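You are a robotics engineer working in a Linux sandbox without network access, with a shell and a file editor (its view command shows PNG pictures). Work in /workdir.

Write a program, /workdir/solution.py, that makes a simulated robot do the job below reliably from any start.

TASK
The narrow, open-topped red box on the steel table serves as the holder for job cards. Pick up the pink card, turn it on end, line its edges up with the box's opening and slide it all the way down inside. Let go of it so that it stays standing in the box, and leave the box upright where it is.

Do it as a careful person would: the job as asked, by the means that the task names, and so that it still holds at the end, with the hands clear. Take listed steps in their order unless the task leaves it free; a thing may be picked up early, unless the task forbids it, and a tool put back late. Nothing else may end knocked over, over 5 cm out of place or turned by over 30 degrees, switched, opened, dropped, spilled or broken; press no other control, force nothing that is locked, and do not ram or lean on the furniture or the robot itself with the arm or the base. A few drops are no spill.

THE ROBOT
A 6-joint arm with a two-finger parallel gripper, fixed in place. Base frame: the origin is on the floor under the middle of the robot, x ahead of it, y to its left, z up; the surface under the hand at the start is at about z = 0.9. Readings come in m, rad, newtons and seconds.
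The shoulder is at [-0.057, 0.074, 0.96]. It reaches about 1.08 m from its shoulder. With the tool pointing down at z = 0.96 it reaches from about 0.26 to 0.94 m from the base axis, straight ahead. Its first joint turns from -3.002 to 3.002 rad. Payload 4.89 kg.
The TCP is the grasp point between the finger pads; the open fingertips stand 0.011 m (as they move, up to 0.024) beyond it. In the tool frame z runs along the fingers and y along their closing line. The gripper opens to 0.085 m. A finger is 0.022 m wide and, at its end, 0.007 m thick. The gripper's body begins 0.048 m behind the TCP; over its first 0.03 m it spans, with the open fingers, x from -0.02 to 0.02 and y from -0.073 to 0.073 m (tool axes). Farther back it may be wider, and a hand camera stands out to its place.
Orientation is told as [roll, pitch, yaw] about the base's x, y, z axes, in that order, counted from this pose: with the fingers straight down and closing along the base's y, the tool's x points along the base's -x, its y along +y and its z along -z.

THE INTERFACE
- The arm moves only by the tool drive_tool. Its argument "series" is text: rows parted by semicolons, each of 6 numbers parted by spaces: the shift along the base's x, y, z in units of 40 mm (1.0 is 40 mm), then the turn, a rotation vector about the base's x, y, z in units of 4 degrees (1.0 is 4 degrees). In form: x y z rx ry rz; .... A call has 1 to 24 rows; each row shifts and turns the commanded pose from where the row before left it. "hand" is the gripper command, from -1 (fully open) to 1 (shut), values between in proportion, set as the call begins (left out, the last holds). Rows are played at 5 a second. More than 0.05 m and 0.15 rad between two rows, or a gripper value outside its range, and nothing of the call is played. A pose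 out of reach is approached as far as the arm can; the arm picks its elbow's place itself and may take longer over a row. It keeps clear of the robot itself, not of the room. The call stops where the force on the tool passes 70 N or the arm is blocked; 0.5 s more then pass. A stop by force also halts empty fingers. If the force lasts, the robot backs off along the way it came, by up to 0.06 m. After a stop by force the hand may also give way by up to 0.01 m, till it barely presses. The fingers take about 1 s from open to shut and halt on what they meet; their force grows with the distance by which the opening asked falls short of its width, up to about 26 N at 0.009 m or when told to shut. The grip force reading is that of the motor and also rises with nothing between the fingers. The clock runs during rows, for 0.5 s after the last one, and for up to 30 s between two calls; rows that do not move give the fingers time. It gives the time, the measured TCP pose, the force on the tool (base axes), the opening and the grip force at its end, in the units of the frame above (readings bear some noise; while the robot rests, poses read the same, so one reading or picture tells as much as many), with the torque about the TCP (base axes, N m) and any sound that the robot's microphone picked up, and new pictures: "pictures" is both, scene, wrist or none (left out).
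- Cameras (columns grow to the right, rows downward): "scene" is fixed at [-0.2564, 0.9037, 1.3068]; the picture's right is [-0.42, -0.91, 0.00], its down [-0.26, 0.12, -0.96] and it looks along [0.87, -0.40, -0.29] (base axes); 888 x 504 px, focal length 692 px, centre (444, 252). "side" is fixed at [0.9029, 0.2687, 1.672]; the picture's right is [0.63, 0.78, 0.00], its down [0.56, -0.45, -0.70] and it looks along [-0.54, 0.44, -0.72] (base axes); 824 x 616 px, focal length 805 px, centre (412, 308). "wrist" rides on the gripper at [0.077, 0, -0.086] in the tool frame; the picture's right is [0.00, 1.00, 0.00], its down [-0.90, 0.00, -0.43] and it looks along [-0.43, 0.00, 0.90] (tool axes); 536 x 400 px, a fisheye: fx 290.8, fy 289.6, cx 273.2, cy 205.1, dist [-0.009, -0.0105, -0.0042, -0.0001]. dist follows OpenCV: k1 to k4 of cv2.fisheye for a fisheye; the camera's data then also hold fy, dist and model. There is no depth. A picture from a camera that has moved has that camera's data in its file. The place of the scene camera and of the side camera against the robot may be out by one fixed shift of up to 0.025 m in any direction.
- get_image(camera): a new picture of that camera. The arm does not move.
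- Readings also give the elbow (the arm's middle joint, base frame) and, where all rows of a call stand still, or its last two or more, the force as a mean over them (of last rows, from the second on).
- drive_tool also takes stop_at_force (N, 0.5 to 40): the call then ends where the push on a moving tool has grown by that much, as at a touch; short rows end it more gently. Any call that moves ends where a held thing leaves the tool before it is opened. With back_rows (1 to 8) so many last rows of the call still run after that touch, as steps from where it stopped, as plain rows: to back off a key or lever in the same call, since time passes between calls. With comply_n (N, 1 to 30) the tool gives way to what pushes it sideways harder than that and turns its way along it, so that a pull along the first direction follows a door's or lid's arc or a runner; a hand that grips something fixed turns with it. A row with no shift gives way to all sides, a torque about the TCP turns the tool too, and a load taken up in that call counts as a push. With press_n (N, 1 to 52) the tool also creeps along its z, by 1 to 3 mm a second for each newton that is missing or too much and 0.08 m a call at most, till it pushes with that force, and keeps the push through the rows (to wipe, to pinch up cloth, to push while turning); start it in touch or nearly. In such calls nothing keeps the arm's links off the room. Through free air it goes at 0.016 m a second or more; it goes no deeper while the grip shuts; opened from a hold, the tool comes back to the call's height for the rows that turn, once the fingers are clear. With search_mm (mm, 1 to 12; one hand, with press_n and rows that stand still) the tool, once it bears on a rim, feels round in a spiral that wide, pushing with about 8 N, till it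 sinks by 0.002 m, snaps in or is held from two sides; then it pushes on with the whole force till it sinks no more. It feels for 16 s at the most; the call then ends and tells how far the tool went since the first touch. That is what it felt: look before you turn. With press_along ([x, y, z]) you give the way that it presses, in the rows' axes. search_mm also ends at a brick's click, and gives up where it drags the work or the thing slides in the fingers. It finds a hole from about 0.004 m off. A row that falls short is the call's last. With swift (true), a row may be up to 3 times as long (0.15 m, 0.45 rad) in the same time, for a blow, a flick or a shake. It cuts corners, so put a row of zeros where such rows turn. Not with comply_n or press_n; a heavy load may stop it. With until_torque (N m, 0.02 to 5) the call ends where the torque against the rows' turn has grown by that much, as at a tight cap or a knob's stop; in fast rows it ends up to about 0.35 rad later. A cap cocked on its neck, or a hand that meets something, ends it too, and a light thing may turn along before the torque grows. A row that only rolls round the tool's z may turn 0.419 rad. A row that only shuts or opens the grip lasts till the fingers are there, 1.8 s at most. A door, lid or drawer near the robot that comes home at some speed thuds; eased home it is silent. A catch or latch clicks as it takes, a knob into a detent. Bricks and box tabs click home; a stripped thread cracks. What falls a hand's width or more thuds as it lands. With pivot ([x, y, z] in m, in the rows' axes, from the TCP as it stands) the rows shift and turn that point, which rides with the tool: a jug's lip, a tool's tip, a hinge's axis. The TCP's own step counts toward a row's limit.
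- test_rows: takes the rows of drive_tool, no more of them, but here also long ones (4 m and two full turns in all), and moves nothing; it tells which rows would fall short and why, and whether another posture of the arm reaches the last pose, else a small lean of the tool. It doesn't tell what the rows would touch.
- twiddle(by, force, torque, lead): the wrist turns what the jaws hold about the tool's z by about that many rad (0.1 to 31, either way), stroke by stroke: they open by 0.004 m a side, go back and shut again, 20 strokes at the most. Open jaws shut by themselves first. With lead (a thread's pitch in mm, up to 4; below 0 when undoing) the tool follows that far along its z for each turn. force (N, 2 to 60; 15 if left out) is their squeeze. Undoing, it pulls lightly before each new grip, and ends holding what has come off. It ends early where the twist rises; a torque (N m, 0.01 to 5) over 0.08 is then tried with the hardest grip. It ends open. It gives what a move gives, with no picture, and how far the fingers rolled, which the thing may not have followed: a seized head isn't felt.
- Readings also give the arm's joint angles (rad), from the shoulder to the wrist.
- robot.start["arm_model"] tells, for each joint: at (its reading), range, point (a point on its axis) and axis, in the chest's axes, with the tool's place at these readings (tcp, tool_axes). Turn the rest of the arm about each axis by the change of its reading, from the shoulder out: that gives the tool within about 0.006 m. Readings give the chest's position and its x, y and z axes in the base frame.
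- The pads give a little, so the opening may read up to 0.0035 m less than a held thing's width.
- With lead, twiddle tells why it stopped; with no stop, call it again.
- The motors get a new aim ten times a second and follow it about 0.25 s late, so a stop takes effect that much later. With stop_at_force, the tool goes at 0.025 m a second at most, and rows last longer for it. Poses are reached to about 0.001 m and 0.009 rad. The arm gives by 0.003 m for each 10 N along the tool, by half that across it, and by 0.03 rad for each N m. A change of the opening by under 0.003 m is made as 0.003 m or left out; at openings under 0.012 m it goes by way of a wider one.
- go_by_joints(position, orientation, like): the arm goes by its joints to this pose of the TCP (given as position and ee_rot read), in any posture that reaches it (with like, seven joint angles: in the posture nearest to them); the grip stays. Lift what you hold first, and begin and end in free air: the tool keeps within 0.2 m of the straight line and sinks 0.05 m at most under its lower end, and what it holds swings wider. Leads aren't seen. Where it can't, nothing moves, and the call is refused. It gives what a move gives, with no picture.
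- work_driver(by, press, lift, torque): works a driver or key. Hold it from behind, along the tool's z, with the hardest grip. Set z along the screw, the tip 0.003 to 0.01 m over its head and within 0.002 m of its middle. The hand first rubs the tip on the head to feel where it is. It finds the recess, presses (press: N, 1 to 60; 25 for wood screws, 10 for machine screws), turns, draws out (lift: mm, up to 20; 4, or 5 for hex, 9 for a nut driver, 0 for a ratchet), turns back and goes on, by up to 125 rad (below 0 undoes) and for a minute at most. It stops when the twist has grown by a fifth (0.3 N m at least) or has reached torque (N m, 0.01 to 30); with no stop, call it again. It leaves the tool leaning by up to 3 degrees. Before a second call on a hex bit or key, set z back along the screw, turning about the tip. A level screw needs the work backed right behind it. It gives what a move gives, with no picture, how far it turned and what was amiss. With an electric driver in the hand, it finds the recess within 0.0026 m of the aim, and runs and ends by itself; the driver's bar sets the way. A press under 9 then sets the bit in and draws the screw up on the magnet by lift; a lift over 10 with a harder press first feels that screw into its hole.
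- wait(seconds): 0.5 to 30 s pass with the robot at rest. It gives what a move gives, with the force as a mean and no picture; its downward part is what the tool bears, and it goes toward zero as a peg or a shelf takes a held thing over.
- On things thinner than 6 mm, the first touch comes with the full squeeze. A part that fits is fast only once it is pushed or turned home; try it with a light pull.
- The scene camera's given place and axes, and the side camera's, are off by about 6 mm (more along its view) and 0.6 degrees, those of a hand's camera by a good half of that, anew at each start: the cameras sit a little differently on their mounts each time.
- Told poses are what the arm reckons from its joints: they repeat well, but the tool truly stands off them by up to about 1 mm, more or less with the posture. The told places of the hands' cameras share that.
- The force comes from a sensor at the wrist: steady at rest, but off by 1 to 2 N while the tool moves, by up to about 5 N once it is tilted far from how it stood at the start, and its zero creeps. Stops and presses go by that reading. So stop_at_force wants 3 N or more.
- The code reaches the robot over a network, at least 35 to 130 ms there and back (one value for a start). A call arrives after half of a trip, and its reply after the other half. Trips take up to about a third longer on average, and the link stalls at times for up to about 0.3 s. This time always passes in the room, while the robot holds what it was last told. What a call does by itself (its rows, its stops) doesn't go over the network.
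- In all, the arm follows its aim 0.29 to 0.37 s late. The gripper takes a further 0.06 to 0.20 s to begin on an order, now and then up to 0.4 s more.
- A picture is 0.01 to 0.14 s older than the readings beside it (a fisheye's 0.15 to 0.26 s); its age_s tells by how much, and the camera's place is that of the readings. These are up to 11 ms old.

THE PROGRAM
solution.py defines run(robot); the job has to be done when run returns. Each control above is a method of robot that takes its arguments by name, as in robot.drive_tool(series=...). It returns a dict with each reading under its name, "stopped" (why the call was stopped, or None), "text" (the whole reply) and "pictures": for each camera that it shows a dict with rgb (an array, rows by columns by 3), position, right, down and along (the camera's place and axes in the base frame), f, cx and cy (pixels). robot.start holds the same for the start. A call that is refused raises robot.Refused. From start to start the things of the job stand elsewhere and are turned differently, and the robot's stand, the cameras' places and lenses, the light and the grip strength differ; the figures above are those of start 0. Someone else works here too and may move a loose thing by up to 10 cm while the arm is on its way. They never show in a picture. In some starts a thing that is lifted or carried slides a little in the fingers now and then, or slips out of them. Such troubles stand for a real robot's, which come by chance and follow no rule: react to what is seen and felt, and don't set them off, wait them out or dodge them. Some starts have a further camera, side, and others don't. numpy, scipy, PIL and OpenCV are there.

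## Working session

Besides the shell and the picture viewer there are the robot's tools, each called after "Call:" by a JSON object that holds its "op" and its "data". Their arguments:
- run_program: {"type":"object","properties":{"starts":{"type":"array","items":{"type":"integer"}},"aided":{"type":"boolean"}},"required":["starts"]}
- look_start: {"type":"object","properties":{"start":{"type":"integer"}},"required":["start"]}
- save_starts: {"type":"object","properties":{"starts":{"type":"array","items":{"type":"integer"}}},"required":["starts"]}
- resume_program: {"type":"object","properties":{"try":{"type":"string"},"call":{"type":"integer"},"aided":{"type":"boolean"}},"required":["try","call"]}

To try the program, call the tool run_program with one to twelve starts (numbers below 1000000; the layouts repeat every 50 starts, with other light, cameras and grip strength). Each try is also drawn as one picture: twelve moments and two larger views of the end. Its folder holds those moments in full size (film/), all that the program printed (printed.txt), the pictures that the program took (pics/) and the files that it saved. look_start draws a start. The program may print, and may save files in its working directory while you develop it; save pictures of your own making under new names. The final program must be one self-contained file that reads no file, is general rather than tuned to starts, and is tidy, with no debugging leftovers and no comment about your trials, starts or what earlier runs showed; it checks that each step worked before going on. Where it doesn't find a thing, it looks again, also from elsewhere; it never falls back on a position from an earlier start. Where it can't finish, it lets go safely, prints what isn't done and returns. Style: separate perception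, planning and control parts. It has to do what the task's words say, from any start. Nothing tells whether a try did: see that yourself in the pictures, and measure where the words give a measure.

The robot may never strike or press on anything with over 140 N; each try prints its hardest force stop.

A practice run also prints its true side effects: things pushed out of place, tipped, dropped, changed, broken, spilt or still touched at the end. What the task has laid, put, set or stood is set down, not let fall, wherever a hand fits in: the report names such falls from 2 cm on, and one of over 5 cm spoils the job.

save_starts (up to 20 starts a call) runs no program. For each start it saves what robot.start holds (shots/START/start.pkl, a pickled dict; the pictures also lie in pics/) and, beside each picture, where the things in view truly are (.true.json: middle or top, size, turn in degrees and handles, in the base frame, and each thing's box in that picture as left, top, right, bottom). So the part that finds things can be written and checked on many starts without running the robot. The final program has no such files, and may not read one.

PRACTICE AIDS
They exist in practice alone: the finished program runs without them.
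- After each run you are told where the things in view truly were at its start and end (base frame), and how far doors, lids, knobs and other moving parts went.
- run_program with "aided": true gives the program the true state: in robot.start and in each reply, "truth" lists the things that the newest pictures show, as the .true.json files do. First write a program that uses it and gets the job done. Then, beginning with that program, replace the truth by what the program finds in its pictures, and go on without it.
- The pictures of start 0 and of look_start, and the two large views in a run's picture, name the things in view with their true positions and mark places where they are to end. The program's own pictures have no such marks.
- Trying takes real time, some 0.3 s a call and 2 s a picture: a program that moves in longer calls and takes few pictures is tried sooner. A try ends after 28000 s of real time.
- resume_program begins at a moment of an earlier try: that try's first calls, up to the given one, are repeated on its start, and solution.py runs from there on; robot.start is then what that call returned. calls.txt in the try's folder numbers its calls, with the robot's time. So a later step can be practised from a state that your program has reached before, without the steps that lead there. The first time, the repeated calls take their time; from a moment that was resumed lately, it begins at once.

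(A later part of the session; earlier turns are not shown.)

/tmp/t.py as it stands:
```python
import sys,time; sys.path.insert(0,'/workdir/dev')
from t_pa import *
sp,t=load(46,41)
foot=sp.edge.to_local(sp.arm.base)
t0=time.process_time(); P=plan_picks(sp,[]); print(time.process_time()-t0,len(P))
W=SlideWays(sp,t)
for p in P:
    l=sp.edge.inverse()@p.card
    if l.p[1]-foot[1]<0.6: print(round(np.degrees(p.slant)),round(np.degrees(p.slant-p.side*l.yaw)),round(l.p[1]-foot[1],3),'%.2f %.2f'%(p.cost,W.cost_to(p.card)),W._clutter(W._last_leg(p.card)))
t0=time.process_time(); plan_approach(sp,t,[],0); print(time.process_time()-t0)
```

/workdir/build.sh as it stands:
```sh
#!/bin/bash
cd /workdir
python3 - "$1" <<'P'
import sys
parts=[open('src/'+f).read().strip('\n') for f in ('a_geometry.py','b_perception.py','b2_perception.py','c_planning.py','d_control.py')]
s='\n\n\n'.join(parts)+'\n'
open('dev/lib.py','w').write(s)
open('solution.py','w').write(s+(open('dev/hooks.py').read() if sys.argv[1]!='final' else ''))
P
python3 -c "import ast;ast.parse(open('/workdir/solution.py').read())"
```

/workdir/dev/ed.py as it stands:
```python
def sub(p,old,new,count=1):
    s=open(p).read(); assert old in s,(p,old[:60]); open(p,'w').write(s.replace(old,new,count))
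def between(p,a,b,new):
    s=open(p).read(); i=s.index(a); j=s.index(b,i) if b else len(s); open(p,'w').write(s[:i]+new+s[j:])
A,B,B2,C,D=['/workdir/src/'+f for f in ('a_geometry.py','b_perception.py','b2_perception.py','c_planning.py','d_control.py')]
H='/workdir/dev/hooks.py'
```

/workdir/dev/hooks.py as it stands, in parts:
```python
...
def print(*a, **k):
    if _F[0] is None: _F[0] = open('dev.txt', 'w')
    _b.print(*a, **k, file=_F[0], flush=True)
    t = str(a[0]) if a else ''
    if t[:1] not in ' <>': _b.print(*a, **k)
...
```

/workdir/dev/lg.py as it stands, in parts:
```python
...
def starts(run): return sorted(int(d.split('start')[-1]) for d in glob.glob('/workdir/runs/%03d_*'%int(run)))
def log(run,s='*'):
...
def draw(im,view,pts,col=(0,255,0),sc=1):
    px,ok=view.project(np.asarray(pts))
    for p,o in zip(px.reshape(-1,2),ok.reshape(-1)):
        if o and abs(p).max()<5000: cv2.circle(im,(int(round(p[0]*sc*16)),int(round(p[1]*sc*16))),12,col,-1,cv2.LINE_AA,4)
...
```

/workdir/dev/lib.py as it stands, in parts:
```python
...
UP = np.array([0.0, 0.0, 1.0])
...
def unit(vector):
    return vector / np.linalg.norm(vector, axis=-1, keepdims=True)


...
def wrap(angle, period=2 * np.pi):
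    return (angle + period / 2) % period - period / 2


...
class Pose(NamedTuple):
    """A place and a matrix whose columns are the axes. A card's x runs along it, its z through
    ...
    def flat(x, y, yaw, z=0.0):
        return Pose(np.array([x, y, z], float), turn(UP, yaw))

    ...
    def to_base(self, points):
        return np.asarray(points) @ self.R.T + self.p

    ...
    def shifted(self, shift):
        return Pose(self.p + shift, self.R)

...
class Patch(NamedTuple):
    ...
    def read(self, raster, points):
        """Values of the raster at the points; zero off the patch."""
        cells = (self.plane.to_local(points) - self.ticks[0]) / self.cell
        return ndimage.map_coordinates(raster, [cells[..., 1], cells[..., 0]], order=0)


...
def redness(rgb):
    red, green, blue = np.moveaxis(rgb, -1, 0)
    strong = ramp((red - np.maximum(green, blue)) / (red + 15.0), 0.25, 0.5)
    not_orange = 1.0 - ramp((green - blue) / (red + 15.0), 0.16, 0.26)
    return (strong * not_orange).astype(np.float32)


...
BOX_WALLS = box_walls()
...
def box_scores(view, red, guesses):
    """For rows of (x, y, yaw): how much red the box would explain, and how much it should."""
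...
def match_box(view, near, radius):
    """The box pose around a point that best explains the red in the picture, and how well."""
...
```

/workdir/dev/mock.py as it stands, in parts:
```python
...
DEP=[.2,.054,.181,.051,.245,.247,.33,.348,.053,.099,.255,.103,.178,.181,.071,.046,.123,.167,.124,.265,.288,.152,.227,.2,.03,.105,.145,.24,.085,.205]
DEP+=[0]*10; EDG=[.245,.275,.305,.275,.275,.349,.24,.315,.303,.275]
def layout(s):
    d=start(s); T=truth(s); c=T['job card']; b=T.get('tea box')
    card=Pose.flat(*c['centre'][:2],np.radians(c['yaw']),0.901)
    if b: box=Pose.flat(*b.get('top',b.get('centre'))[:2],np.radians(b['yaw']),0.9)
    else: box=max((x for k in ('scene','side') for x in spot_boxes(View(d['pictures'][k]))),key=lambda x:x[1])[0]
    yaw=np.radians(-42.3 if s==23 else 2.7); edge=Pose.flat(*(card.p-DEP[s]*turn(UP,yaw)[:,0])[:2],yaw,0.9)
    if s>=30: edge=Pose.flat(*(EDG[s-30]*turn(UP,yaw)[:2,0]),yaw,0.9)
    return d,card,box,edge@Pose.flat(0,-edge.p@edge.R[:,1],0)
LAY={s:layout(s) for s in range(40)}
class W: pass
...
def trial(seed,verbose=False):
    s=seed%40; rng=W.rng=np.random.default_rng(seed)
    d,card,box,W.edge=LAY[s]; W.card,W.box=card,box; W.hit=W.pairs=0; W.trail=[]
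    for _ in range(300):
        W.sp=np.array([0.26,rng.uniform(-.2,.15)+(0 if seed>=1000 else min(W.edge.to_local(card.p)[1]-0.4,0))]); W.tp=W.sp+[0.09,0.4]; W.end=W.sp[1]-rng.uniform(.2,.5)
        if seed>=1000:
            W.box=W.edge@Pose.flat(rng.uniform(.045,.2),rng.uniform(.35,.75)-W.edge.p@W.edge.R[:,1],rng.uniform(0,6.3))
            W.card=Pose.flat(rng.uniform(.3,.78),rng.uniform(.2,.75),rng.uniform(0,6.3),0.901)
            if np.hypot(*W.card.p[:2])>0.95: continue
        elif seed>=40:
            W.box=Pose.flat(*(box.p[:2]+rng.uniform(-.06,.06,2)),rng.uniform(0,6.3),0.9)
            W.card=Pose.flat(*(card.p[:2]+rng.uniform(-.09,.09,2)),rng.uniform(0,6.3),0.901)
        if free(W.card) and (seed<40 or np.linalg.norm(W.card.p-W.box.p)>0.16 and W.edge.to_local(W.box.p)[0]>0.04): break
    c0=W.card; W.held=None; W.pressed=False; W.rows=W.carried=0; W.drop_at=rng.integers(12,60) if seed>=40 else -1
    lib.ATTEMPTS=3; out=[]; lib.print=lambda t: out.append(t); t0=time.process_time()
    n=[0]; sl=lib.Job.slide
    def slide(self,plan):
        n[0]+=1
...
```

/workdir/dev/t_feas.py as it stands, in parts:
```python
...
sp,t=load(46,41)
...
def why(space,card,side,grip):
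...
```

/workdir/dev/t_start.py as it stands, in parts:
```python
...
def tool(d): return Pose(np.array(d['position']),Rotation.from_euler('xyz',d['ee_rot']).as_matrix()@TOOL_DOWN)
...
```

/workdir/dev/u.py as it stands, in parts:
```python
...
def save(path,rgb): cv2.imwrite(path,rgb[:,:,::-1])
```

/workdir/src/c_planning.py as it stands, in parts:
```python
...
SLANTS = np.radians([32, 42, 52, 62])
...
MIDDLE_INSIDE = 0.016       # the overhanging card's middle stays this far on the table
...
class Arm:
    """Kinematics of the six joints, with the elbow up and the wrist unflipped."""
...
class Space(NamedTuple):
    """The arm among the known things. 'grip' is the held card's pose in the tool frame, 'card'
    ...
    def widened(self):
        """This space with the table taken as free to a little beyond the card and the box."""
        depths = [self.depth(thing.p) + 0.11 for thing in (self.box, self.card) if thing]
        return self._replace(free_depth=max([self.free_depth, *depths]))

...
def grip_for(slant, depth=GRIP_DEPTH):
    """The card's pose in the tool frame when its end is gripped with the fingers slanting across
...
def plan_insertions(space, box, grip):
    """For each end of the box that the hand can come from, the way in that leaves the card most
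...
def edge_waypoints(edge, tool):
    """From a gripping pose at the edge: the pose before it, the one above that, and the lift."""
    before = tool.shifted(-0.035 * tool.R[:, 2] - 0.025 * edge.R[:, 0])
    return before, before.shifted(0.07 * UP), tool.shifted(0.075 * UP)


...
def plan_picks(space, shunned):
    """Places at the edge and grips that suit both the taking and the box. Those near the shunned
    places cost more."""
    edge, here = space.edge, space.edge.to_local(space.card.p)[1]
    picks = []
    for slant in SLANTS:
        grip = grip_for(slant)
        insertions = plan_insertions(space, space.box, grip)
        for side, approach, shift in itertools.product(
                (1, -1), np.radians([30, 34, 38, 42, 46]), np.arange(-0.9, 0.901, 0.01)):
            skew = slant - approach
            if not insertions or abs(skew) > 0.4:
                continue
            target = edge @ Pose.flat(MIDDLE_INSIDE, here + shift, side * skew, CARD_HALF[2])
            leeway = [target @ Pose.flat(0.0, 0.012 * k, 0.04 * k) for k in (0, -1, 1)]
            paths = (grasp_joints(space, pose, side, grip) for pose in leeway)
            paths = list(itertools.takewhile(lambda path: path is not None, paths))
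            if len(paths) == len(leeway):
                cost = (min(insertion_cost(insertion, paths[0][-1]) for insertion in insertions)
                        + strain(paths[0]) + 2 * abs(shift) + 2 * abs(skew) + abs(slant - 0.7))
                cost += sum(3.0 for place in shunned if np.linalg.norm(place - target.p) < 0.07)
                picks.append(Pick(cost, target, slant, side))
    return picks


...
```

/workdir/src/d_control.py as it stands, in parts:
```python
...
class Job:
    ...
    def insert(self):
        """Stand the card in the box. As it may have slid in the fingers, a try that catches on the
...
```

```bash
cd /workdir && cat > /tmp/t2.py <<'E'
import sys,time; sys.path.insert(0,'/workdir/dev')
import t_feas, lib
from t_feas import *
al=np.arange(0.4,0.9,0.01)
for dist in (0.18,0.22,0.28,0.34,0.42):
  edge=Pose.flat(0.06+dist,0,0,0.9); s=sp._replace(edge=edge,box=None)
  print('dist',dist)
  for ap in (26,30,34,38,42):
    row=[]
    for a_,b_ in ((0.035,0.025),(0.015,0.04),(0.0,0.05)):
        def ew(edge,tool):
            before=tool.shifted(-a_*tool.R[:,2]-b_*edge.R[:,0]); return before,before.shifted(0.07*UP),tool.shifted(0.075*UP)
        t_feas.edge_waypoints=ew
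        slant=np.radians(ap+10); skew=slant-np.radians(ap)
        row.append(''.join(why(s,edge@Pose.flat(MIDDLE_INSIDE,a,-skew,0.001),-1,grip_for(slant)) for a in al))
    print(ap,' | '.join(row))
E
python /tmp/t2.py
```

```text
dist 0.18
26 333333333ooooooooooooooooooooooooooooooooooooo#### | 333333333oooooooooooooooooooooooooooooooooooo##### | 333333333oooooooooooooooooooooooooooooooooooo#####
30 33333333333ooooooooooooooooooooooooooooooooo###### | 33333333333oooooooooooooooooooooooooooooooo####### | 33333333333ooooooooooooooooooooooooooooooo########
34 3333333333333ooooooooooooooooooooooooooo########## | 333333333333ooooooooooooooooooooooooooo########### | 333333333333oooooooooooooooooooooooooo############
38 rr3333333333333oooooooooooooooooooottttttttttttttt | rr333333333333ooooooooooooooooooootttttttttttttttt | rr333333333333ooooooooooooooooootttttttttttttttttt
42 rrr33333333333333oooooooooooottttttttttttttttttttt | rrr3333333333333ooooooooooootttttttttttttttttttttt | rrr333333333333oooooooooootttttttttttttttttttttttt
dist 0.22
26 3333333333oooooooooooooooooooooooooooooooooo###### | 3333333333ooooooooooooooooooooooooooooooooo####### | 3333333333oooooooooooooooooooooooooooooooo########
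30 333333333333ooooooooooooooooooooooooooooo######### | 33333333333oooooooooooooooooooooooooooo########### | 33333333333ooooooooooooooooooooooooooo############
34 r3333333333333oooooooooooooooooooooo############## | r333333333333ooooooooooooooooooooo################ | r333333333333oooooooooooooooooooo#################
38 rr33333333333333ooooooooooooottttttttttttttttttttt | rr3333333333333oooooooooooootttttttttttttttttttttt | rr333333333333ooooooooooooottttttttttttttttttttttt
42 rrr333333333333333ooootttttttttttttttttttttttttttt | rrr3333333333333ooooottttttttttttttttttttttttttttt | rrr333333333333oooootttttttttttttttttttttttttttttt
dist 0.28
26 33333333333oooooooooooooooooooooooooooo########### | 3333333333oooooooooooooooooooooooooooo############ | 3333333333ooooooooooooooooooooooooooo#############
30 3333333333333oooooooooooooooooooo################# | 333333333333oooooooooooooooooooo################## | 33333333333ooooooooooooooooooo####################
34 333333333333333oooooooooo######################### | 33333333333333oooooooooo########################## | 3333333333333ooooooooo############################
38 rr33333333333333o##############ttttttttttttttttttt | rr3333333333333o###############ttttttttttttttttttt | rr333333333333#################ttttttttttttttttttt
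42 rrr333333333333333tttttttttttttttttttttttttttttttt | rrr3333333333333tttttttttttttttttttttttttttttttttt | rrr333333333333#tttttttttttttttttttttttttttttttttt
dist 0.34
26 33333333333oooooooooooooooooo##################### | 3333333333oooooooooooooooooo###################### | 3333333333oooooooooooooooo########################
30 3333333333333oooooo############################### | 333333333333ooooo################################# | 33333333333ooooo##################################
34 33333333333333#################################### | 3333333333333##################################### | 333333333333######################################
38 3333333333333333################################tt | 333333333333333#################################tt | 33333333333333##################################tt
42 33333333333333333#########tttttttttttttttttttttttt | 3333333333333333##########tttttttttttttttttttttttt | 333333333333333###########tttttttttttttttttttttttt
dist 0.42
26 3333333333######################################## | 333333333######################################### | 33333333##########################################
30 33333333333####################################### | 3333333333######################################## | 333333333#########################################
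34 3333333333333##################################### | 33333333333####################################### | 3333333333########################################
38 33333333333333#################################### | 333333333333###################################### | 33333333333#######################################
42 333333333333333##########################ttttttttt | 3333333333333############################ttttttttt | 333333333333#############################ttttttttt
```

```bash
cd /workdir && python - <<'E'
import sys; sys.path.insert(0,'dev')
from ed import *
sub(C,"before = tool.shifted(-0.035 * tool.R[:, 2] - 0.025 * edge.R[:, 0])","before = tool.shifted(-0.055 * edge.R[:, 0])")
sub(C,"np.radians([30, 34, 38, 42, 46])","np.radians([26, 30, 34, 38, 42, 46])")
sub(C,"[:300]","[:900]")
sub('dev/mock.py',"EDG=[.245,.275,.305,.275,.275,.349,.24,.315,.303,.275]","EDG=[.245,.275,.305,.275,.275,.349,.24,.315,.303,.275]")
E
./build.sh dev; python /tmp/t.py | grep -v inf
```

```text
2.573679466 257
32 34 0.537 3.25 2.87 [0. 0.]
32 34 0.547 3.26 4.20 [0.3704 0.    ]
42 34 0.537 3.23 2.87 [0. 0.]
42 34 0.547 3.24 2.87 [0. 0.]
42 34 0.557 3.26 7.27 [0.5833 0.    ]
42 38 0.537 3.07 2.87 [0. 0.]
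42 38 0.547 3.08 2.87 [0. 0.]
42 38 0.557 3.10 10.25 [0.9259 0.    ]
52 34 0.537 3.64 2.89 [0. 0.]
52 34 0.547 3.66 2.89 [0. 0.]
52 34 0.557 3.68 4.59 [0.3981 0.    ]
52 38 0.527 3.46 2.83 [0. 0.]
52 38 0.537 3.48 2.89 [0. 0.]
52 38 0.547 3.49 2.89 [0. 0.]
52 38 0.557 3.51 4.33 [0.213 0.   ]
52 42 0.547 3.33 2.87 [0. 0.]
52 42 0.557 3.34 6.61 [0.5833 0.    ]
62 42 0.537 3.72 2.89 [0. 0.]
62 42 0.547 3.74 2.89 [0. 0.]
2.959599838
```

Call:
{"op": "save_starts", "data": {"starts": [40,41,42,43,44,45,46,47,48,49]}}

```text
shots/40: start.pkl, pics/000_scene.true.json, pics/000_wrist.true.json, pics/000_side.true.json
shots/41: start.pkl, pics/000_scene.true.json, pics/000_wrist.true.json, pics/000_side.true.json
shots/42: start.pkl, pics/000_scene.true.json, pics/000_wrist.true.json, pics/000_side.true.json
shots/43: start.pkl, pics/000_scene.true.json, pics/000_wrist.true.json, pics/000_side.true.json
shots/44: start.pkl, pics/000_scene.true.json, pics/000_wrist.true.json, pics/000_side.true.json
shots/45: start.pkl, pics/000_scene.true.json, pics/000_wrist.true.json, pics/000_side.true.json
shots/46: start.pkl, pics/000_scene.true.json, pics/000_wrist.true.json, pics/000_side.true.json
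shots/47: start.pkl, pics/000_scene.true.json, pics/000_wrist.true.json, pics/000_side.true.json
shots/48: start.pkl, pics/000_scene.true.json, pics/000_wrist.true.json, pics/000_side.true.json
shots/49: start.pkl, pics/000_scene.true.json, pics/000_wrist.true.json, pics/000_side.true.json
```

```bash
cd /workdir && python - <<'E'
import sys; sys.path.insert(0,'dev')
from ed import *
M='dev/mock.py'
sub(M,"DEP+=[0]*10; EDG=[.245,.275,.305,.275,.275,.349,.24,.315,.303,.275]","DEP+=[0]*20; EDG=[.245,.275,.305,.275,.275,.349,.24,.315,.303,.275,.45,.386,.396,.275,.2,.325,.275,.275,.328,.275]")
sub(M,"-42.3 if s==23","-42.3 if s in (23,41)")
sub(M,"for s in range(40)}","for s in range(50)}")
sub(M,"s=seed%40;","s=seed%50;")
sub(M,"        if seed>=1000:\n","        if s==41: W.tp=np.array([.35,-.134]); W.sp=W.tp-[.09,.4]; W.end=0.635-1.62\n        if seed>=1000:\n")
s=open(M).read().replace('seed>=40','seed>=50').replace('seed<40','seed<50'); open(M,'w').write(s)
E
(python dev/mock.py "range(0,50)" > /tmp/m1.txt 2>&1 &  python dev/mock.py "[91,141,191,241,291,341,391,441,73,123,173,90,92,93,94,95,96,97,98,99,140,142,144,194,244,190,192]" > /tmp/m2.txt 2>&1; wait); cat /tmp/m1.txt /tmp/m2.txt
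```

```text
Still running in the background as job /tmp/bash_jobs.1000/aba60c104e5e (pid 4738).
```

```bash
cat /tmp/m1.txt /tmp/m2.txt
```

```text
0 noted of 50
391 lay 41 Done: th slides 3 pairs 7 hit 0 rows 932 cpu 24 {"the card isn't seen standing in the ": 1} card [ 0.39 -0.33] now [ 0.81 -0.26  0.97] -177 box [ 0.79 -0.27] -87 edge 0.39
73 lay 23 Done: th slides 2 pairs 4 hit 0 rows 749 cpu 15 {"the card isn't seen standing in the ": 1} card [0.55 0.1 ] now [0.8  0.12 0.97] -11 box [0.82 0.12] 79 edge 0.25
142 lay 42 Not done slides 0 pairs 4 hit 0 rows 156 cpu 1 {'the box is out of reach.': 3} card [0.51 0.43] now [0.51 0.43 0.9 ] 92 box [0.81 0.82] -82 edge 0.40
3 noted of 27
```

```bash
cd /workdir && cat > /tmp/t3.py <<'E'
import sys; sys.path.insert(0,'/workdir/dev')
from mock import *
for s in range(50):
    d,card,box,edge=LAY[s]; arm=Arm(d); r=np.linalg.norm((box.p-arm.base)[:2])
    if r<0.93: continue
    out=[]
    for k in (0,0.01,0.02,0.03,0.05,0.08):
        b=box.shifted(k*unit((box.p-arm.base)*[1,1,0])); sp=Space(arm,0.0,edge,b).widened()
        c=[p.cost for sl in SLANTS for p in plan_insertions(sp,b,grip_for(sl))]
        out.append('%d:%.1f'%(len(c),min(c)) if c else '-')
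    print(s,'%.3f'%r,out)
E
python /tmp/t3.py
```

```text
0 1.031 ['3:0.3', '3:0.6', '3:1.0', '2:1.5', '1:3.2', '-']
2 1.025 ['4:1.3', '4:1.7', '3:2.2', '3:2.8', '1:5.3', '-']
3 0.973 ['4:0.0', '4:0.0', '4:0.0', '4:0.0', '4:0.1', '3:1.2']
18 1.050 ['3:1.3', '3:1.7', '3:2.3', '2:3.3', '-', '-']
19 0.976 ['4:3.3', '4:4.3', '4:4.8', '3:6.2', '3:7.3', '-']
20 0.936 ['8:2.2', '8:3.3', '8:3.7', '7:5.6', '4:6.4', '-']
37 1.059 ['3:2.2', '2:2.9', '2:4.0', '1:7.8', '-', '-']
40 0.951 ['4:0.6', '4:0.6', '4:0.6', '4:0.9', '4:1.7', '3:3.1']
42 1.054 ['3:2.9', '2:4.0', '1:6.7', '1:7.8', '-', '-']
43 0.995 ['4:4.3', '3:6.1', '3:6.7', '2:10.3', '-', '-']
48 0.989 ['4:0.0', '4:0.0', '4:0.0', '4:0.0', '3:0.6', '2:2.1']
```

Call:
{"op": "run_program", "data": {"starts": [91,141,191,241,92,94], "aided": true}}

```text
start 91: the program ran to its end; ended at 189 s after 122 calls; force stops 0; side effects: none; picture: runs/049_start91/film.png
truly, at the start (base frame, m): job card middle [0.378, -0.343, 0.901], turned 29.0 degrees; tea box top [0.785, -0.301, 0.903], turned -5.0 degrees; tea box middle [0.785, -0.301, 0.939], turned -5.0 degrees; type plate middle [0.464, -0.597, 0.902], turned -45.0 degrees
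truly, at the end (base frame, m): job card middle [0.788, -0.277, 0.966], turned -95.0 degrees; tea box top [0.785, -0.301, 0.903], turned -5.0 degrees; tea box middle [0.785, -0.301, 0.939], turned -5.0 degrees
truly, parts that move: fixture test button slides from 0 (shut) to 5 (open) mm: -0 at the start, -0 to -0 on the way, -0 at the end; fixture power switch turns from 0 (shut) to 90 (open) degrees: 0 at the start, 0 to 0 on the way, 0 at the end
Done: the card stands in the box.
END tilt 81 [0.903, 1.029]

start 141: the program ran to its end; ended at 229 s after 146 calls; force stops 0; side effects: none; picture: runs/049_start141/film.png
truly, at the start (base frame, m): job card middle [0.378, -0.343, 0.901], turned 29.0 degrees; tea box top [0.785, -0.301, 0.903], turned -5.0 degrees
truly, at the end (base frame, m): job card middle [0.788, -0.277, 0.966], turned -95.0 degrees; tea box top [0.785, -0.301, 0.903], turned -5.0 degrees; tea box middle [0.785, -0.301, 0.939], turned -5.0 degrees
truly, parts that move: fixture test button slides from 0 (shut) to 5 (open) mm: -0 at the start, -0 to -0 on the way, -0 at the end; fixture power switch turns from 0 (shut) to 90 (open) degrees: 0 at the start, 0 to 0 on the way, 0 at the end
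Done: the card stands in the box.
END tilt 82 [0.903, 1.029]

start 191: the program ran to its end; ended at 166 s after 106 calls; force stops 0; side effects: none; picture: runs/049_start191/film.png
truly, at the start (base frame, m): job card middle [0.378, -0.343, 0.901], turned 29.0 degrees; tea box middle [0.785, -0.301, 0.939], turned -5.0 degrees
truly, at the end (base frame, m): job card middle [0.787, -0.277, 0.966], turned -95.0 degrees; tea box middle [0.785, -0.301, 0.939], turned -5.0 degrees
truly, parts that move: fixture test button slides from 0 (shut) to 5 (open) mm: -0 at the start, -0 to -0 on the way, -0 at the end; fixture power switch turns from 0 (shut) to 90 (open) degrees: 0 at the start, 0 to 0 on the way, 0 at the end
Done: the card stands in the box.
END tilt 82 [0.903, 1.029]

start 241: the program ran to its end; ended at 228 s after 150 calls; force stops 0; side effects: none; picture: runs/049_start241/film.png
truly, at the start (base frame, m): job card middle [0.378, -0.343, 0.901], turned 29.0 degrees; tea box top [0.785, -0.301, 0.903], turned -5.0 degrees; type plate middle [0.464, -0.597, 0.902], turned -45.0 degrees
truly, at the end (base frame, m): job card middle [0.79, -0.277, 0.966], turned -95.0 degrees; tea box top [0.785, -0.301, 0.903], turned -5.0 degrees; tea box middle [0.785, -0.301, 0.939], turned -5.0 degrees
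truly, parts that move: fixture test button slides from 0 (shut) to 5 (open) mm: -0 at the start, -0 to -0 on the way, -0 at the end; fixture power switch turns from 0 (shut) to 90 (open) degrees: 0 at the start, 0 to 0 on the way, 0 at the end
Done: the card stands in the box.
END tilt 81 [0.903, 1.029]

start 92: the program ran to its end; ended at 1143 s after 611 calls; force stops 0; side effects: none; picture: runs/049_start92/film.png
truly, at the start (base frame, m): job card middle [0.435, 0.478, 0.901], turned 138.0 degrees; tea box top [0.79, 0.76, 0.903], turned -177.0 degrees
truly, at the end (base frame, m): job card middle [0.781, 0.736, 0.965], turned -87.0 degrees; tea box top [0.791, 0.761, 0.903], turned -177.0 degrees; tea box middle [0.791, 0.761, 0.939], turned -177.0 degrees; type plate middle [0.721, 0.48, 0.902], turned 0.0 degrees; fixture power switch middle [0.995, 0.7, 1.024], turned to 0.0 degrees (shut 0.0, open 90.0); fixture test button middle [0.995, 0.85, 1.02], slid to -0.0 (shut 0.0, open 0.005); arbor press lever middle [1.046, 0.472, 1.265], turned to -0.0 degrees (shut 0.0, open 85.0); front toggle clamp middle [1.122, 0.752, 0.979], turned to -0.0 degrees (shut 0.0, open 80.0); arbor press ram middle [1.11, 0.42, 1.128], slid to -0.0 (shut 0.0, open 0.042)
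truly, parts that move: fixture power switch turns from 0 (shut) to 90 (open) degrees: 0 at the start, 0 to 0 on the way, 0 at the end; arbor press lever turns from 0 (shut) to 85 (open) degrees: -0 at the start, -0 to -0 on the way, -0 at the end; fixture test button slides from 0 (shut) to 5 (open) mm: -0 at the start, -0 to -0 on the way, -0 at the end; arbor press ram slides from 0 (shut) to 42 (open) mm: -0 at the start, -0 to -0 on the way, -0 at the end; front toggle clamp turns from 0 (shut) to 80 (open) degrees: -0 at the start, -0 to -0 on the way, -0 at the end; side toggle clamp turns from 0 (shut) to 80 (open) degrees: -0 at the start, -0 to -0 on the way, -0 at the end
Setback: the card didn't reach the box's floor.
Setback: the card didn't reach the box's floor.
Setback: the card didn't reach the box's floor.
Setback: the card didn't reach the box's floor.
Setback: the card didn't reach the box's floor.
Done: the card stands in the box.
END tilt 80 [0.903, 1.028]

start 94: the program ran to its end; ended at 161 s after 103 calls; force stops 0; side effects: none; picture: runs/049_start94/film.png
truly, at the start (base frame, m): job card middle [0.457, 0.327, 0.901], turned 118.0 degrees; tea box top [0.481, 0.811, 0.903], turned -36.0 degrees
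truly, at the end (base frame, m): job card middle [0.467, 0.792, 0.966], turned -126.0 degrees; tea box top [0.481, 0.811, 0.903], turned -36.0 degrees; tea box middle [0.481, 0.811, 0.939], turned -36.0 degrees; type plate middle [0.524, 0.43, 0.902], turned 0.0 degrees
truly, parts that move: caliper slide slides from 0 (shut) to 140 (open) mm: 0 at the start, 0 to 0 on the way, 0 at the end
Done: the card stands in the box.
END tilt 100 [0.903, 1.028]
```

```bash
cd /workdir && awk '/take_at_edge/{f=1} f' runs/049_start92/dev.txt | cut -c1-210 | sed 's/| edge.*//' | head -95
```

```text
>>>> take_at_edge
    #65 t92.1 rows6 {'hand': 0.58} [0.3266, 0.514, 1.07] F [1.2, 1.1, -1.4] w 0.0183 0.1  
    #67 t97.9 rows24  [0.1752, 0.4637, 0.9831] F [3.0, -4.9, -0.2] w 0.0183 0.1  
    #68 t100.0 rows7  [0.1467, 0.4988, 0.9723] F [2.6, -4.7, 1.5] w 0.0183 0.0  
    #69 t102.0 rows6  [0.1471, 0.4986, 0.9025] F [1.8, -4.4, 1.7] w 0.0183 0.0  
>>>>> grasp
    #70 t106.6 rows19 {'stop_at_force': 4.0} [0.2026, 0.5005, 0.9027] F [1.5, -4.9, 1.0] w 0.0183 0.0  
    #71 t109.2 rows6 {'hand': 1.0} [0.2026, 0.5005, 0.9027] F [1.8, -4.9, 1.0] w 0.0025 36.5  
      TRUE job card [0.252 0.51  0.902] yaw -161.0 tilt 0 [0.901, 0.904] 
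    #72 t111.0 rows5  [0.2019, 0.5008, 0.9774] F [2.7, -3.5, 1.1] w 0.0025 36.4  
      TRUE job card [0.251 0.511 0.977] yaw -161.0 tilt 1 [0.975, 0.979] INHAND [-1.3  1.6 -0.3] ext 0.003
<<<<< grasp cpu 0.0 | card - | box err 1.3 1.3 mm 0.3 deg 
<<<< take_at_edge cpu 0.1 | card - | box err 1.3 1.3 mm 0.3 deg 
<<< take_from_table cpu 15.9 | card - | box err 1.3 1.3 mm 0.3 deg 
>>> insert
>>>> line_up
    #74 t117.1 rows24  [0.3774, 0.5661, 0.9912] F [-0.2, -2.7, 0.3] w 0.0025 36.5  
      TRUE job card [0.4   0.521 0.996] yaw 117.0 tilt 94 [0.944, 1.048] INHAND [-0.9  0.7  0.8] ext 0.104
    #75 t122.7 rows24  [0.5657, 0.6834, 1.0631] F [-0.9, -2.5, 2.4] w 0.0025 36.6  
      TRUE job card [0.56  0.67  1.013] yaw 53.0 tilt 102 [0.943, 1.084] INHAND [0.7 1.3 0.1] ext 0.142
    #76 t125.5 rows10  [0.6373, 0.6859, 1.1322] F [0.5, -2.4, 3.1] w 0.0025 36.6  
      TRUE job card [0.643 0.703 1.084] yaw -87.0 tilt 70 [1.024, 1.144] INHAND [ 0.   1.4 -1. ] ext 0.120
    #78 picture wrist
    #80 t130.4 rows13  [0.7853, 0.7217, 1.1313] F [-0.4, -2.6, 3.0] w 0.0025 36.6  
      TRUE job card [0.791 0.739 1.083] yaw -87.0 tilt 70 [1.022, 1.143] INHAND [ 0.2  1.4 -0.6] ext 0.120
<<<< line_up cpu 0.8 | card - | box err 1.3 1.3 mm 0.3 deg 
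>>>> lower
    #81 t136.0 rows24 {'stop_at_force': 4.0} [0.785, 0.7316, 1.0514] F [-0.1, -2.7, 3.5] w 0.0025 36.8  
      TRUE job card [0.791 0.741 1.001] yaw -88.0 tilt 79 [0.938, 1.064] INHAND [ 0.2  1.5 -0.6] ext 0.125
    #82 t139.1 rows13 {'stop_at_force': 4.0} [0.7848, 0.7309, 1.0171] F [0.4, -1.7, 4.3] w 0.0025 36.7 stopped in row 12: the force on the tool changed by as much as was asked; the commanded pose now lies on th
      TRUE job card [0.791 0.738 0.966] yaw -88.0 tilt 82 [0.903, 1.029] INHAND [ 0.5  1.4 -0.6] ext 0.126
      TRUE job card [0.791 0.738 0.966] yaw -87.0 tilt 82 [0.903, 1.029] INHAND [ 0.5  1.5 -0.5] ext 0.126
    #84 picture wrist
      TRUE job card [0.791 0.738 0.966] yaw -88.0 tilt 82 [0.903, 1.029] 
<<<< lower cpu 0.2 | card - | box err 1.3 1.3 mm 0.3 deg 
    #85 t143.6 rows12  [0.7855, 0.7217, 1.1318] F [0.2, -1.8, 3.1] w 0.0025 36.9  
      TRUE job card [0.791 0.739 1.083] yaw -87.0 tilt 70 [1.023, 1.143] INHAND [ 0.6  1.4 -0.6] ext 0.120
>>>> line_up
    #87 t147.1 rows12  [0.6377, 0.6853, 1.131] F [-0.5, -2.2, 3.0] w 0.0025 36.4  
      TRUE job card [0.643 0.703 1.083] yaw -87.0 tilt 70 [1.022, 1.143] INHAND [ 0.1  1.8 -0.3] ext 0.120
    #89 picture wrist
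    #91 t152.1 rows13  [0.7854, 0.7219, 1.1318] F [0.0, -2.2, 3.1] w 0.0025 37.1  
      TRUE job card [0.791 0.739 1.083] yaw -87.0 tilt 70 [1.023, 1.143] INHAND [ 0.6  1.4 -1. ] ext 0.120
<<<< line_up cpu 0.7 | card - | box err 1.3 1.3 mm 0.3 deg 
>>>> lower
    #92 t157.7 rows24 {'stop_at_force': 4.0} [0.767, 0.7267, 1.0664] F [-0.2, -2.8, 2.9] w 0.0025 36.4  
      TRUE job card [0.773 0.74  1.017] yaw -87.0 tilt 75 [0.955, 1.078] INHAND [ 0.1  1.3 -0.2] ext 0.123
    #93 t161.3 rows17 {'stop_at_force': 4.0} [0.7667, 0.73, 1.017] F [0.2, -2.0, 4.6] w 0.0025 36.7 stopped in row 15: the force on the tool changed by as much as was asked; the commanded pose now lies on the r
      TRUE job card [0.772 0.737 0.966] yaw -87.0 tilt 82 [0.903, 1.029] INHAND [ 0.4  2.4 -0.6] ext 0.126
    #95 picture wrist
<<<< lower cpu 0.1 | card - | box err 1.3 1.3 mm 0.3 deg 
    #96 t165.8 rows12  [0.7676, 0.7204, 1.1316] F [0.2, -2.3, 2.1] w 0.0025 36.8  
      TRUE job card [0.773 0.738 1.083] yaw -87.0 tilt 70 [1.023, 1.143] INHAND [ 0.6  1.7 -0.3] ext 0.120
>>>> line_up
    #98 t169.6 rows13  [0.6372, 0.686, 1.132] F [-0.2, -2.5, 2.6] w 0.0025 37.0  
      TRUE job card [0.643 0.703 1.084] yaw -86.0 tilt 70 [1.023, 1.144] INHAND [-0.2  1.1 -1. ] ext 0.120
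      TRUE job card [0.642 0.703 1.083] yaw -86.0 tilt 70 [1.023, 1.143] INHAND [ 0.6  2.  -1.3] ext 0.120
    #100 picture wrist
    #102 t174.6 rows13  [0.7852, 0.7211, 1.1311] F [0.2, -1.1, 3.1] w 0.0025 36.4  
      TRUE job card [0.791 0.738 1.082] yaw -87.0 tilt 70 [1.022, 1.143] INHAND [ 0.8  1.4 -1.2] ext 0.120
<<<< line_up cpu 0.8 | card - | box err 1.3 1.3 mm 0.3 deg 
>>>> lower
    #103 t180.2 rows24 {'stop_at_force': 4.0} [0.804, 0.7279, 1.0691] F [-0.5, -2.6, 2.9] w 0.0025 37.1  
      TRUE job card [0.809 0.742 1.019] yaw -87.0 tilt 74 [0.958, 1.081] INHAND [ 1.   2.3 -0.3] ext 0.123
    #104 t181.6 rows18 {'stop_at_force': 4.0} [0.802, 0.7288, 1.062] F [-0.3, -1.7, 3.2] w 0.0025 37.0  
      TRUE job card [0.808 0.741 1.012] yaw -86.0 tilt 77 [0.95, 1.074] INHAND [ 0.4  1.2 -0.2] ext 0.124
    #106 picture wrist
<<<< lower cpu 0.0 | card - | box err 1.3 1.3 mm 0.3 deg 
    #107 t185.0 rows8  [0.8028, 0.7216, 1.1241] F [0.3, -1.7, 2.7] w 0.0025 36.1  
      TRUE job card [0.808 0.739 1.075] yaw -88.0 tilt 70 [1.015, 1.136] INHAND [ 1.   2.1 -0.7] ext 0.120
>>>> line_up
    #109 t189.3 rows15  [0.6371, 0.6855, 1.1317] F [-0.5, -2.1, 3.5] w 0.0025 36.4  
      TRUE job card [0.643 0.703 1.083] yaw -87.0 tilt 70 [1.023, 1.143] INHAND [ 0.6  1.1 -0.9] ext 0.120
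    #111 picture wrist
    #113 t194.4 rows13  [0.7855, 0.7219, 1.1313] F [-1.3, -2.4, 3.4] w 0.0025 37.5  
      TRUE job card [0.791 0.739 1.082] yaw -86.0 tilt 70 [1.022, 1.143] INHAND [ 1.   1.2 -1.1] ext 0.120
<<<< line_up cpu 0.9 | card - | box err 1.3 1.3 mm 0.3 deg 
>>>> lower
    #114 t200.0 rows24 {'stop_at_force': 4.0} [0.7356, 0.7182, 1.0954] F [0.0, -2.1, 3.7] w 0.0025 36.8  
      TRUE job card [0.741 0.735 1.047] yaw -86.0 tilt 70 [0.987, 1.107] INHAND [ 0.1  1.5 -1.1] ext 0.120
    #115 t201.6 rows24 {'stop_at_force': 4.0} [0.735, 0.7182, 1.0889] F [1.0, -1.9, 5.0] w 0.0025 36.6 stopped in row 5: the force on the tool changed by as much as was asked; the commanded pose now lies on the
      TRUE job card [0.741 0.735 1.04 ] yaw -87.0 tilt 71 [0.98, 1.101] INHAND [ 0.6  1.2 -0.6] ext 0.121
      TRUE job card [0.741 0.734 1.04 ] yaw -86.0 tilt 71 [0.98, 1.101] INHAND [ 0.5  1.8 -0.5] ext 0.121
    #117 picture wrist
<<<< lower cpu 0.0 | card - | box err 1.3 1.3 mm 0.3 deg 
    #118 t204.6 rows5  [0.7356, 0.7188, 1.1308] F [0.0, -2.5, 2.9] w 0.0025 36.5  
      TRUE job card [0.741 0.736 1.083] yaw -86.0 tilt 70 [1.022, 1.143] INHAND [-0.3  1.7 -0.6] ext 0.120
<<< insert cpu 3.6 | card - | box err 1.3 1.3 mm 0.3 deg 
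<< stand_card cpu 19.5 | card - | box err 1.3 1.3 mm 0.3 deg 
< attempt cpu 19.5 | card - | box err 1.3 1.3 mm 0.3 deg 
Setback: the card didn't reach the box's floor.
> put_back
    #120 t210.8 rows24  [0.5022, 0.7009, 1.0101] F [0.3, -2.2, 1.2] w 0.0025 36.6  
      TRUE job card [0.51  0.654 0.991] yaw 95.0 tilt 124 [0.944, 1.038] INHAND [-0.2  1.1  0.8] ext 0.094
    #121 t216.4 rows24  [0.3566, 0.5397, 0.9946] F [2.0, -3.6, 0.5] w 0.0025 36.8  
```

```bash
cd /workdir && cat > /tmp/t4.py <<'E'
import sys; sys.path.insert(0,'/workdir/dev')
from lg import *
L,_=log(49,92); ims=[]
for e in L:
    if e['step'] and e['step'][-1]=='lower':
        v=e['view']; b=e['job']['box']; box,q=match_box(v,b.p,0.06)
        red=cv2.GaussianBlur(redness(v.rgb),(0,0),1.0); s,x=box_scores(v,red,np.array([[*b.p[:2],b.yaw]]))
        print(e['n'],e['tool'].p.round(3),'q %.2f'%q,(1000*(box.p-b.p)).round(0),round(np.degrees(wrap(box.yaw-b.yaw,np.pi))),'at known %.2f exp %.4f'%(s[0]/(x[0]+1e-4),x[0]))
        if len(ims)<2 or e is [x for x in L if x['step'] and x['step'][-1]=='lower'][-1]:
            im=e['pic']['rgb'].copy(); draw(im,v,b.to_base(BOX_WALLS[0])); ims.append(im)
save('/tmp/a.png',np.hstack(ims))
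E
python /tmp/t4.py
```

```text
84 [0.785 0.731 1.017] q 0.92 [-60.   0.   0.] 72 at known 0.83 exp 0.5003
95 [0.767 0.73  1.017] q 1.08 [32. 32.  0.] 88 at known 0.78 exp 0.3302
106 [0.802 0.729 1.062] q 0.79 [-44.  -2.   0.] -2 at known 0.81 exp 0.0060
117 [0.736 0.718 1.089] q 0.99 [-30.  32.   0.] -89 at known 0.94 exp 0.0171
186 [0.786 0.731 1.018] q 1.08 [-45.  26.   0.] -34 at known 0.83 exp 0.4953
197 [0.766 0.731 1.017] q 1.07 [32. 30.  0.] 88 at known 0.76 exp 0.3277
208 [0.799 0.724 1.12 ] q 0.97 [-15.  28.   0.] -34 at known 0.68 exp 0.0031
219 [0.735 0.719 1.089] q 0.95 [-32.  33.   0.] -85 at known 0.96 exp 0.0249
288 [0.785 0.731 1.017] q 0.91 [-45.  -5.   0.] 53 at known 0.84 exp 0.5034
299 [0.767 0.73  1.017] q 1.08 [31. 31.  0.] 88 at known 0.77 exp 0.3296
310 [0.799 0.723 1.119] q 0.97 [-6. 34.  0.] -42 at known 0.79 exp 0.0032
321 [0.736 0.719 1.089] q 1.00 [-40.  36.   0.] -76 at known 0.96 exp 0.0249
393 [0.786 0.731 1.016] q 0.93 [-46.  -5.   0.] 53 at known 0.84 exp 0.5074
404 [0.768 0.73  1.016] q 1.09 [31. 31.  0.] 88 at known 0.78 exp 0.3333
415 [0.8   0.723 1.119] q 0.97 [-6. 34.  0.] -42 at known 0.80 exp 0.0033
426 [0.737 0.719 1.088] q 0.92 [13.  0.  0.] -1 at known 0.95 exp 0.0251
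495 [0.786 0.732 1.016] q 0.91 [-46.  -6.   0.] 51 at known 0.82 exp 0.5058
506 [0.768 0.731 1.016] q 0.86 [-60. -16.   0.] 40 at known 0.77 exp 0.3380
517 [0.8   0.722 1.123] q 0.96 [-3. 34.  0.] -41 at known 0.82 exp 0.0033
528 [0.738 0.72  1.088] q 0.88 [15.  0.  0.] -3 at known 0.95 exp 0.0206
597 [0.774 0.731 1.016] q 1.01 [ 2. 12.  0.] 15 at known 0.77 exp 0.3878
```

View /tmp/a.png

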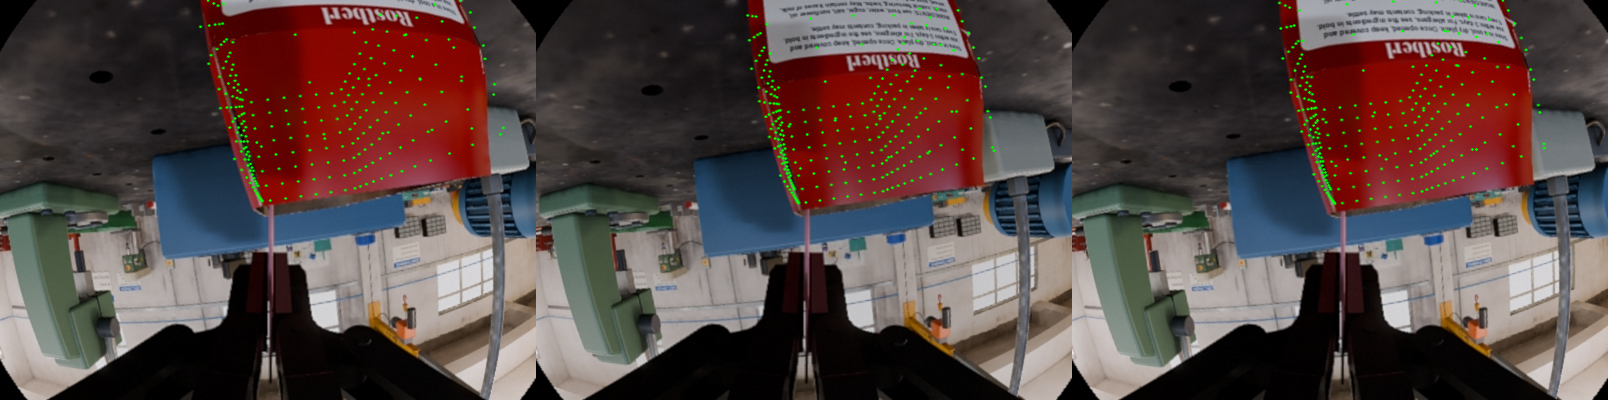

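```bash
cd /workdir && cat > /tmp/t5.py <<'E'
import sys; sys.path.insert(0,'/workdir/dev')
from lg import *
rows=[]
for run in range(20,50):
  for s in starts(run):
    try: L,_=log(run,s)
    except Exception as ex: continue
    for e in L:
      if e['step'] and e['step'][-1]=='lower' and e['cam']=='wrist' and e['tool'].p[2]<1.058:
        v=e['view']; b=e['job']['box']; box,q=match_box(v,b.p,0.06)
        red=cv2.GaussianBlur(redness(v.rgb),(0,0),1.0)
        def Q(b):
            g=np.array([[*b.p[:2],b.yaw]]); s_,x=box_scores(v,red,g); return s_[0]/(x[0]+1e-4),x[0]
        off=[Q(b@Pose.flat(dx,dy,0))[0] for dx,dy in ((0,.05),(0,-.05),(.06,0),(-.06,0))]
        b0,q0=match_box(v,b.p,0.0)
        rows.append((Q(b)[0],run,s,e['n'],round(e['tool'].p[2],3),'exp %.3f'%Q(b)[1],'old %.2f %.3f'%(q,np.linalg.norm(box.p-b.p)),'r0 %.2f'%q0,np.round(off,2)))
rows.sort(key=lambda r:r[0]); print(len(rows), np.percentile([r[0] for r in rows],[1,5,25,50,75]))
for r in rows[:25]+rows[25::15]: print('%.2f'%r[0],*r[1:])
E
python /tmp/t5.py
```

```text
107 [0.2308 0.4987 0.7344 0.8127 0.8793]
0.05 38 38 149 1.047 exp 0.007 old 0.00 0.087 r0 0.52 [-0.97 -1.    0.25 -0.97]
0.23 31 122 94 1.024 exp 0.118 old 1.08 0.016 r0 1.08 [-0.64 -0.39  0.33 -0.48]
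0.28 32 173 127 1.022 exp 0.130 old 1.07 0.014 r0 1.07 [-0.62 -0.51  0.   -0.59]
0.44 38 35 99 1.016 exp 0.147 old 1.08 0.015 r0 1.03 [-0.63 -0.22 -0.49 -0.89]
0.47 36 116 81 1.016 exp 0.228 old 1.02 0.015 r0 0.89 [-0.42 -0.16  0.21  0.49]
0.49 31 116 97 1.018 exp 0.156 old 1.05 0.018 r0 1.07 [-0.64 -0.25 -0.49 -0.36]
0.51 36 116 112 1.011 exp 0.342 old 0.96 0.015 r0 0.96 [-0.36  0.25  0.59  0.41]
0.53 30 116 118 1.019 exp 0.153 old 1.06 0.022 r0 1.04 [-0.62 -0.25 -0.49 -0.46]
0.55 43 35 102 1.016 exp 0.152 old 1.09 0.016 r0 1.09 [-0.57 -0.19 -0.47 -0.76]
0.58 27 51 28 1.022 exp 0.124 old 1.05 0.014 r0 1.05 [-0.65 -0.28 -0.51 -0.99]
0.60 30 115 142 1.022 exp 0.135 old 1.09 0.012 r0 1.09 [-0.62 -0.4  -0.63 -0.71]
0.60 32 162 85 1.018 exp 0.138 old 1.09 0.012 r0 1.09 [-0.61 -0.39 -0.61 -0.85]
0.60 35 162 175 1.017 exp 0.220 old 1.09 0.021 r0 1.05 [-0.57 -0.09  0.27 -0.98]
0.62 43 88 203 1.019 exp 0.147 old 1.08 0.011 r0 1.09 [-0.67 -0.4  -0.73 -0.53]
0.64 30 118 229 1.018 exp 0.245 old 1.09 0.015 r0 1.04 [-0.54 -0.24  0.11  0.  ]
0.65 29 107 117 1.019 exp 0.136 old 1.09 0.011 r0 1.09 [-0.6  -0.36  0.91 -0.58]
0.65 44 207 95 1.024 exp 0.117 old 1.10 0.009 r0 1.10 [-0.52 -0.43  0.55 -0.64]
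0.67 44 223 76 1.026 exp 0.116 old 1.10 0.010 r0 1.10 [-0.59 -0.44  0.52 -0.63]
0.68 43 85 150 1.029 exp 0.200 old 1.11 0.014 r0 1.11 [-0.51 -0.2  -0.34  0.  ]
0.68 29 51 141 1.023 exp 0.120 old 1.14 0.013 r0 1.14 [-0.56 -0.37  0.07 -0.73]
0.69 44 228 424 1.017 exp 0.141 old 1.10 0.013 r0 1.10 [-0.6  -0.28 -0.55  0.83]
0.70 44 235 160 1.018 exp 0.094 old 1.05 0.010 r0 1.05 [-0.62 -0.45 -0.53 -0.77]
0.70 30 110 106 1.016 exp 0.149 old 1.10 0.009 r0 1.10 [-0.59 -0.37  0.6  -0.66]
0.70 31 123 82 1.022 exp 0.126 old 1.11 0.010 r0 1.10 [-0.57 -0.39  0.78 -0.67]
0.72 32 110 131 1.018 exp 0.140 old 1.09 0.011 r0 1.11 [-0.59 -0.37  0.64 -0.69]
0.73 30 108 81 1.018 exp 0.152 old 1.09 0.013 r0 1.09 [-0.63 -0.35 -0.23  0.45]
0.77 49 92 506 1.016 exp 0.338 old 0.86 0.062 r0 0.90 [ 0.19 -0.58  1.33  0.  ]
0.82 30 106 127 1.02 exp 0.148 old 1.09 0.012 r0 1.09 [-0.64 -0.28 -0.27  0.49]
0.85 30 114 83 1.024 exp 0.118 old 1.16 0.009 r0 1.16 [-0.57 -0.26 -0.6   0.93]
0.91 31 121 121 1.016 exp 0.145 old 1.13 0.011 r0 1.13 [-0.64 -0.25 -0.6   0.12]
0.99 32 124 116 1.018 exp 0.136 old 1.10 0.008 r0 1.10 [-0.56 -0.22 -0.4  -0.66]
```

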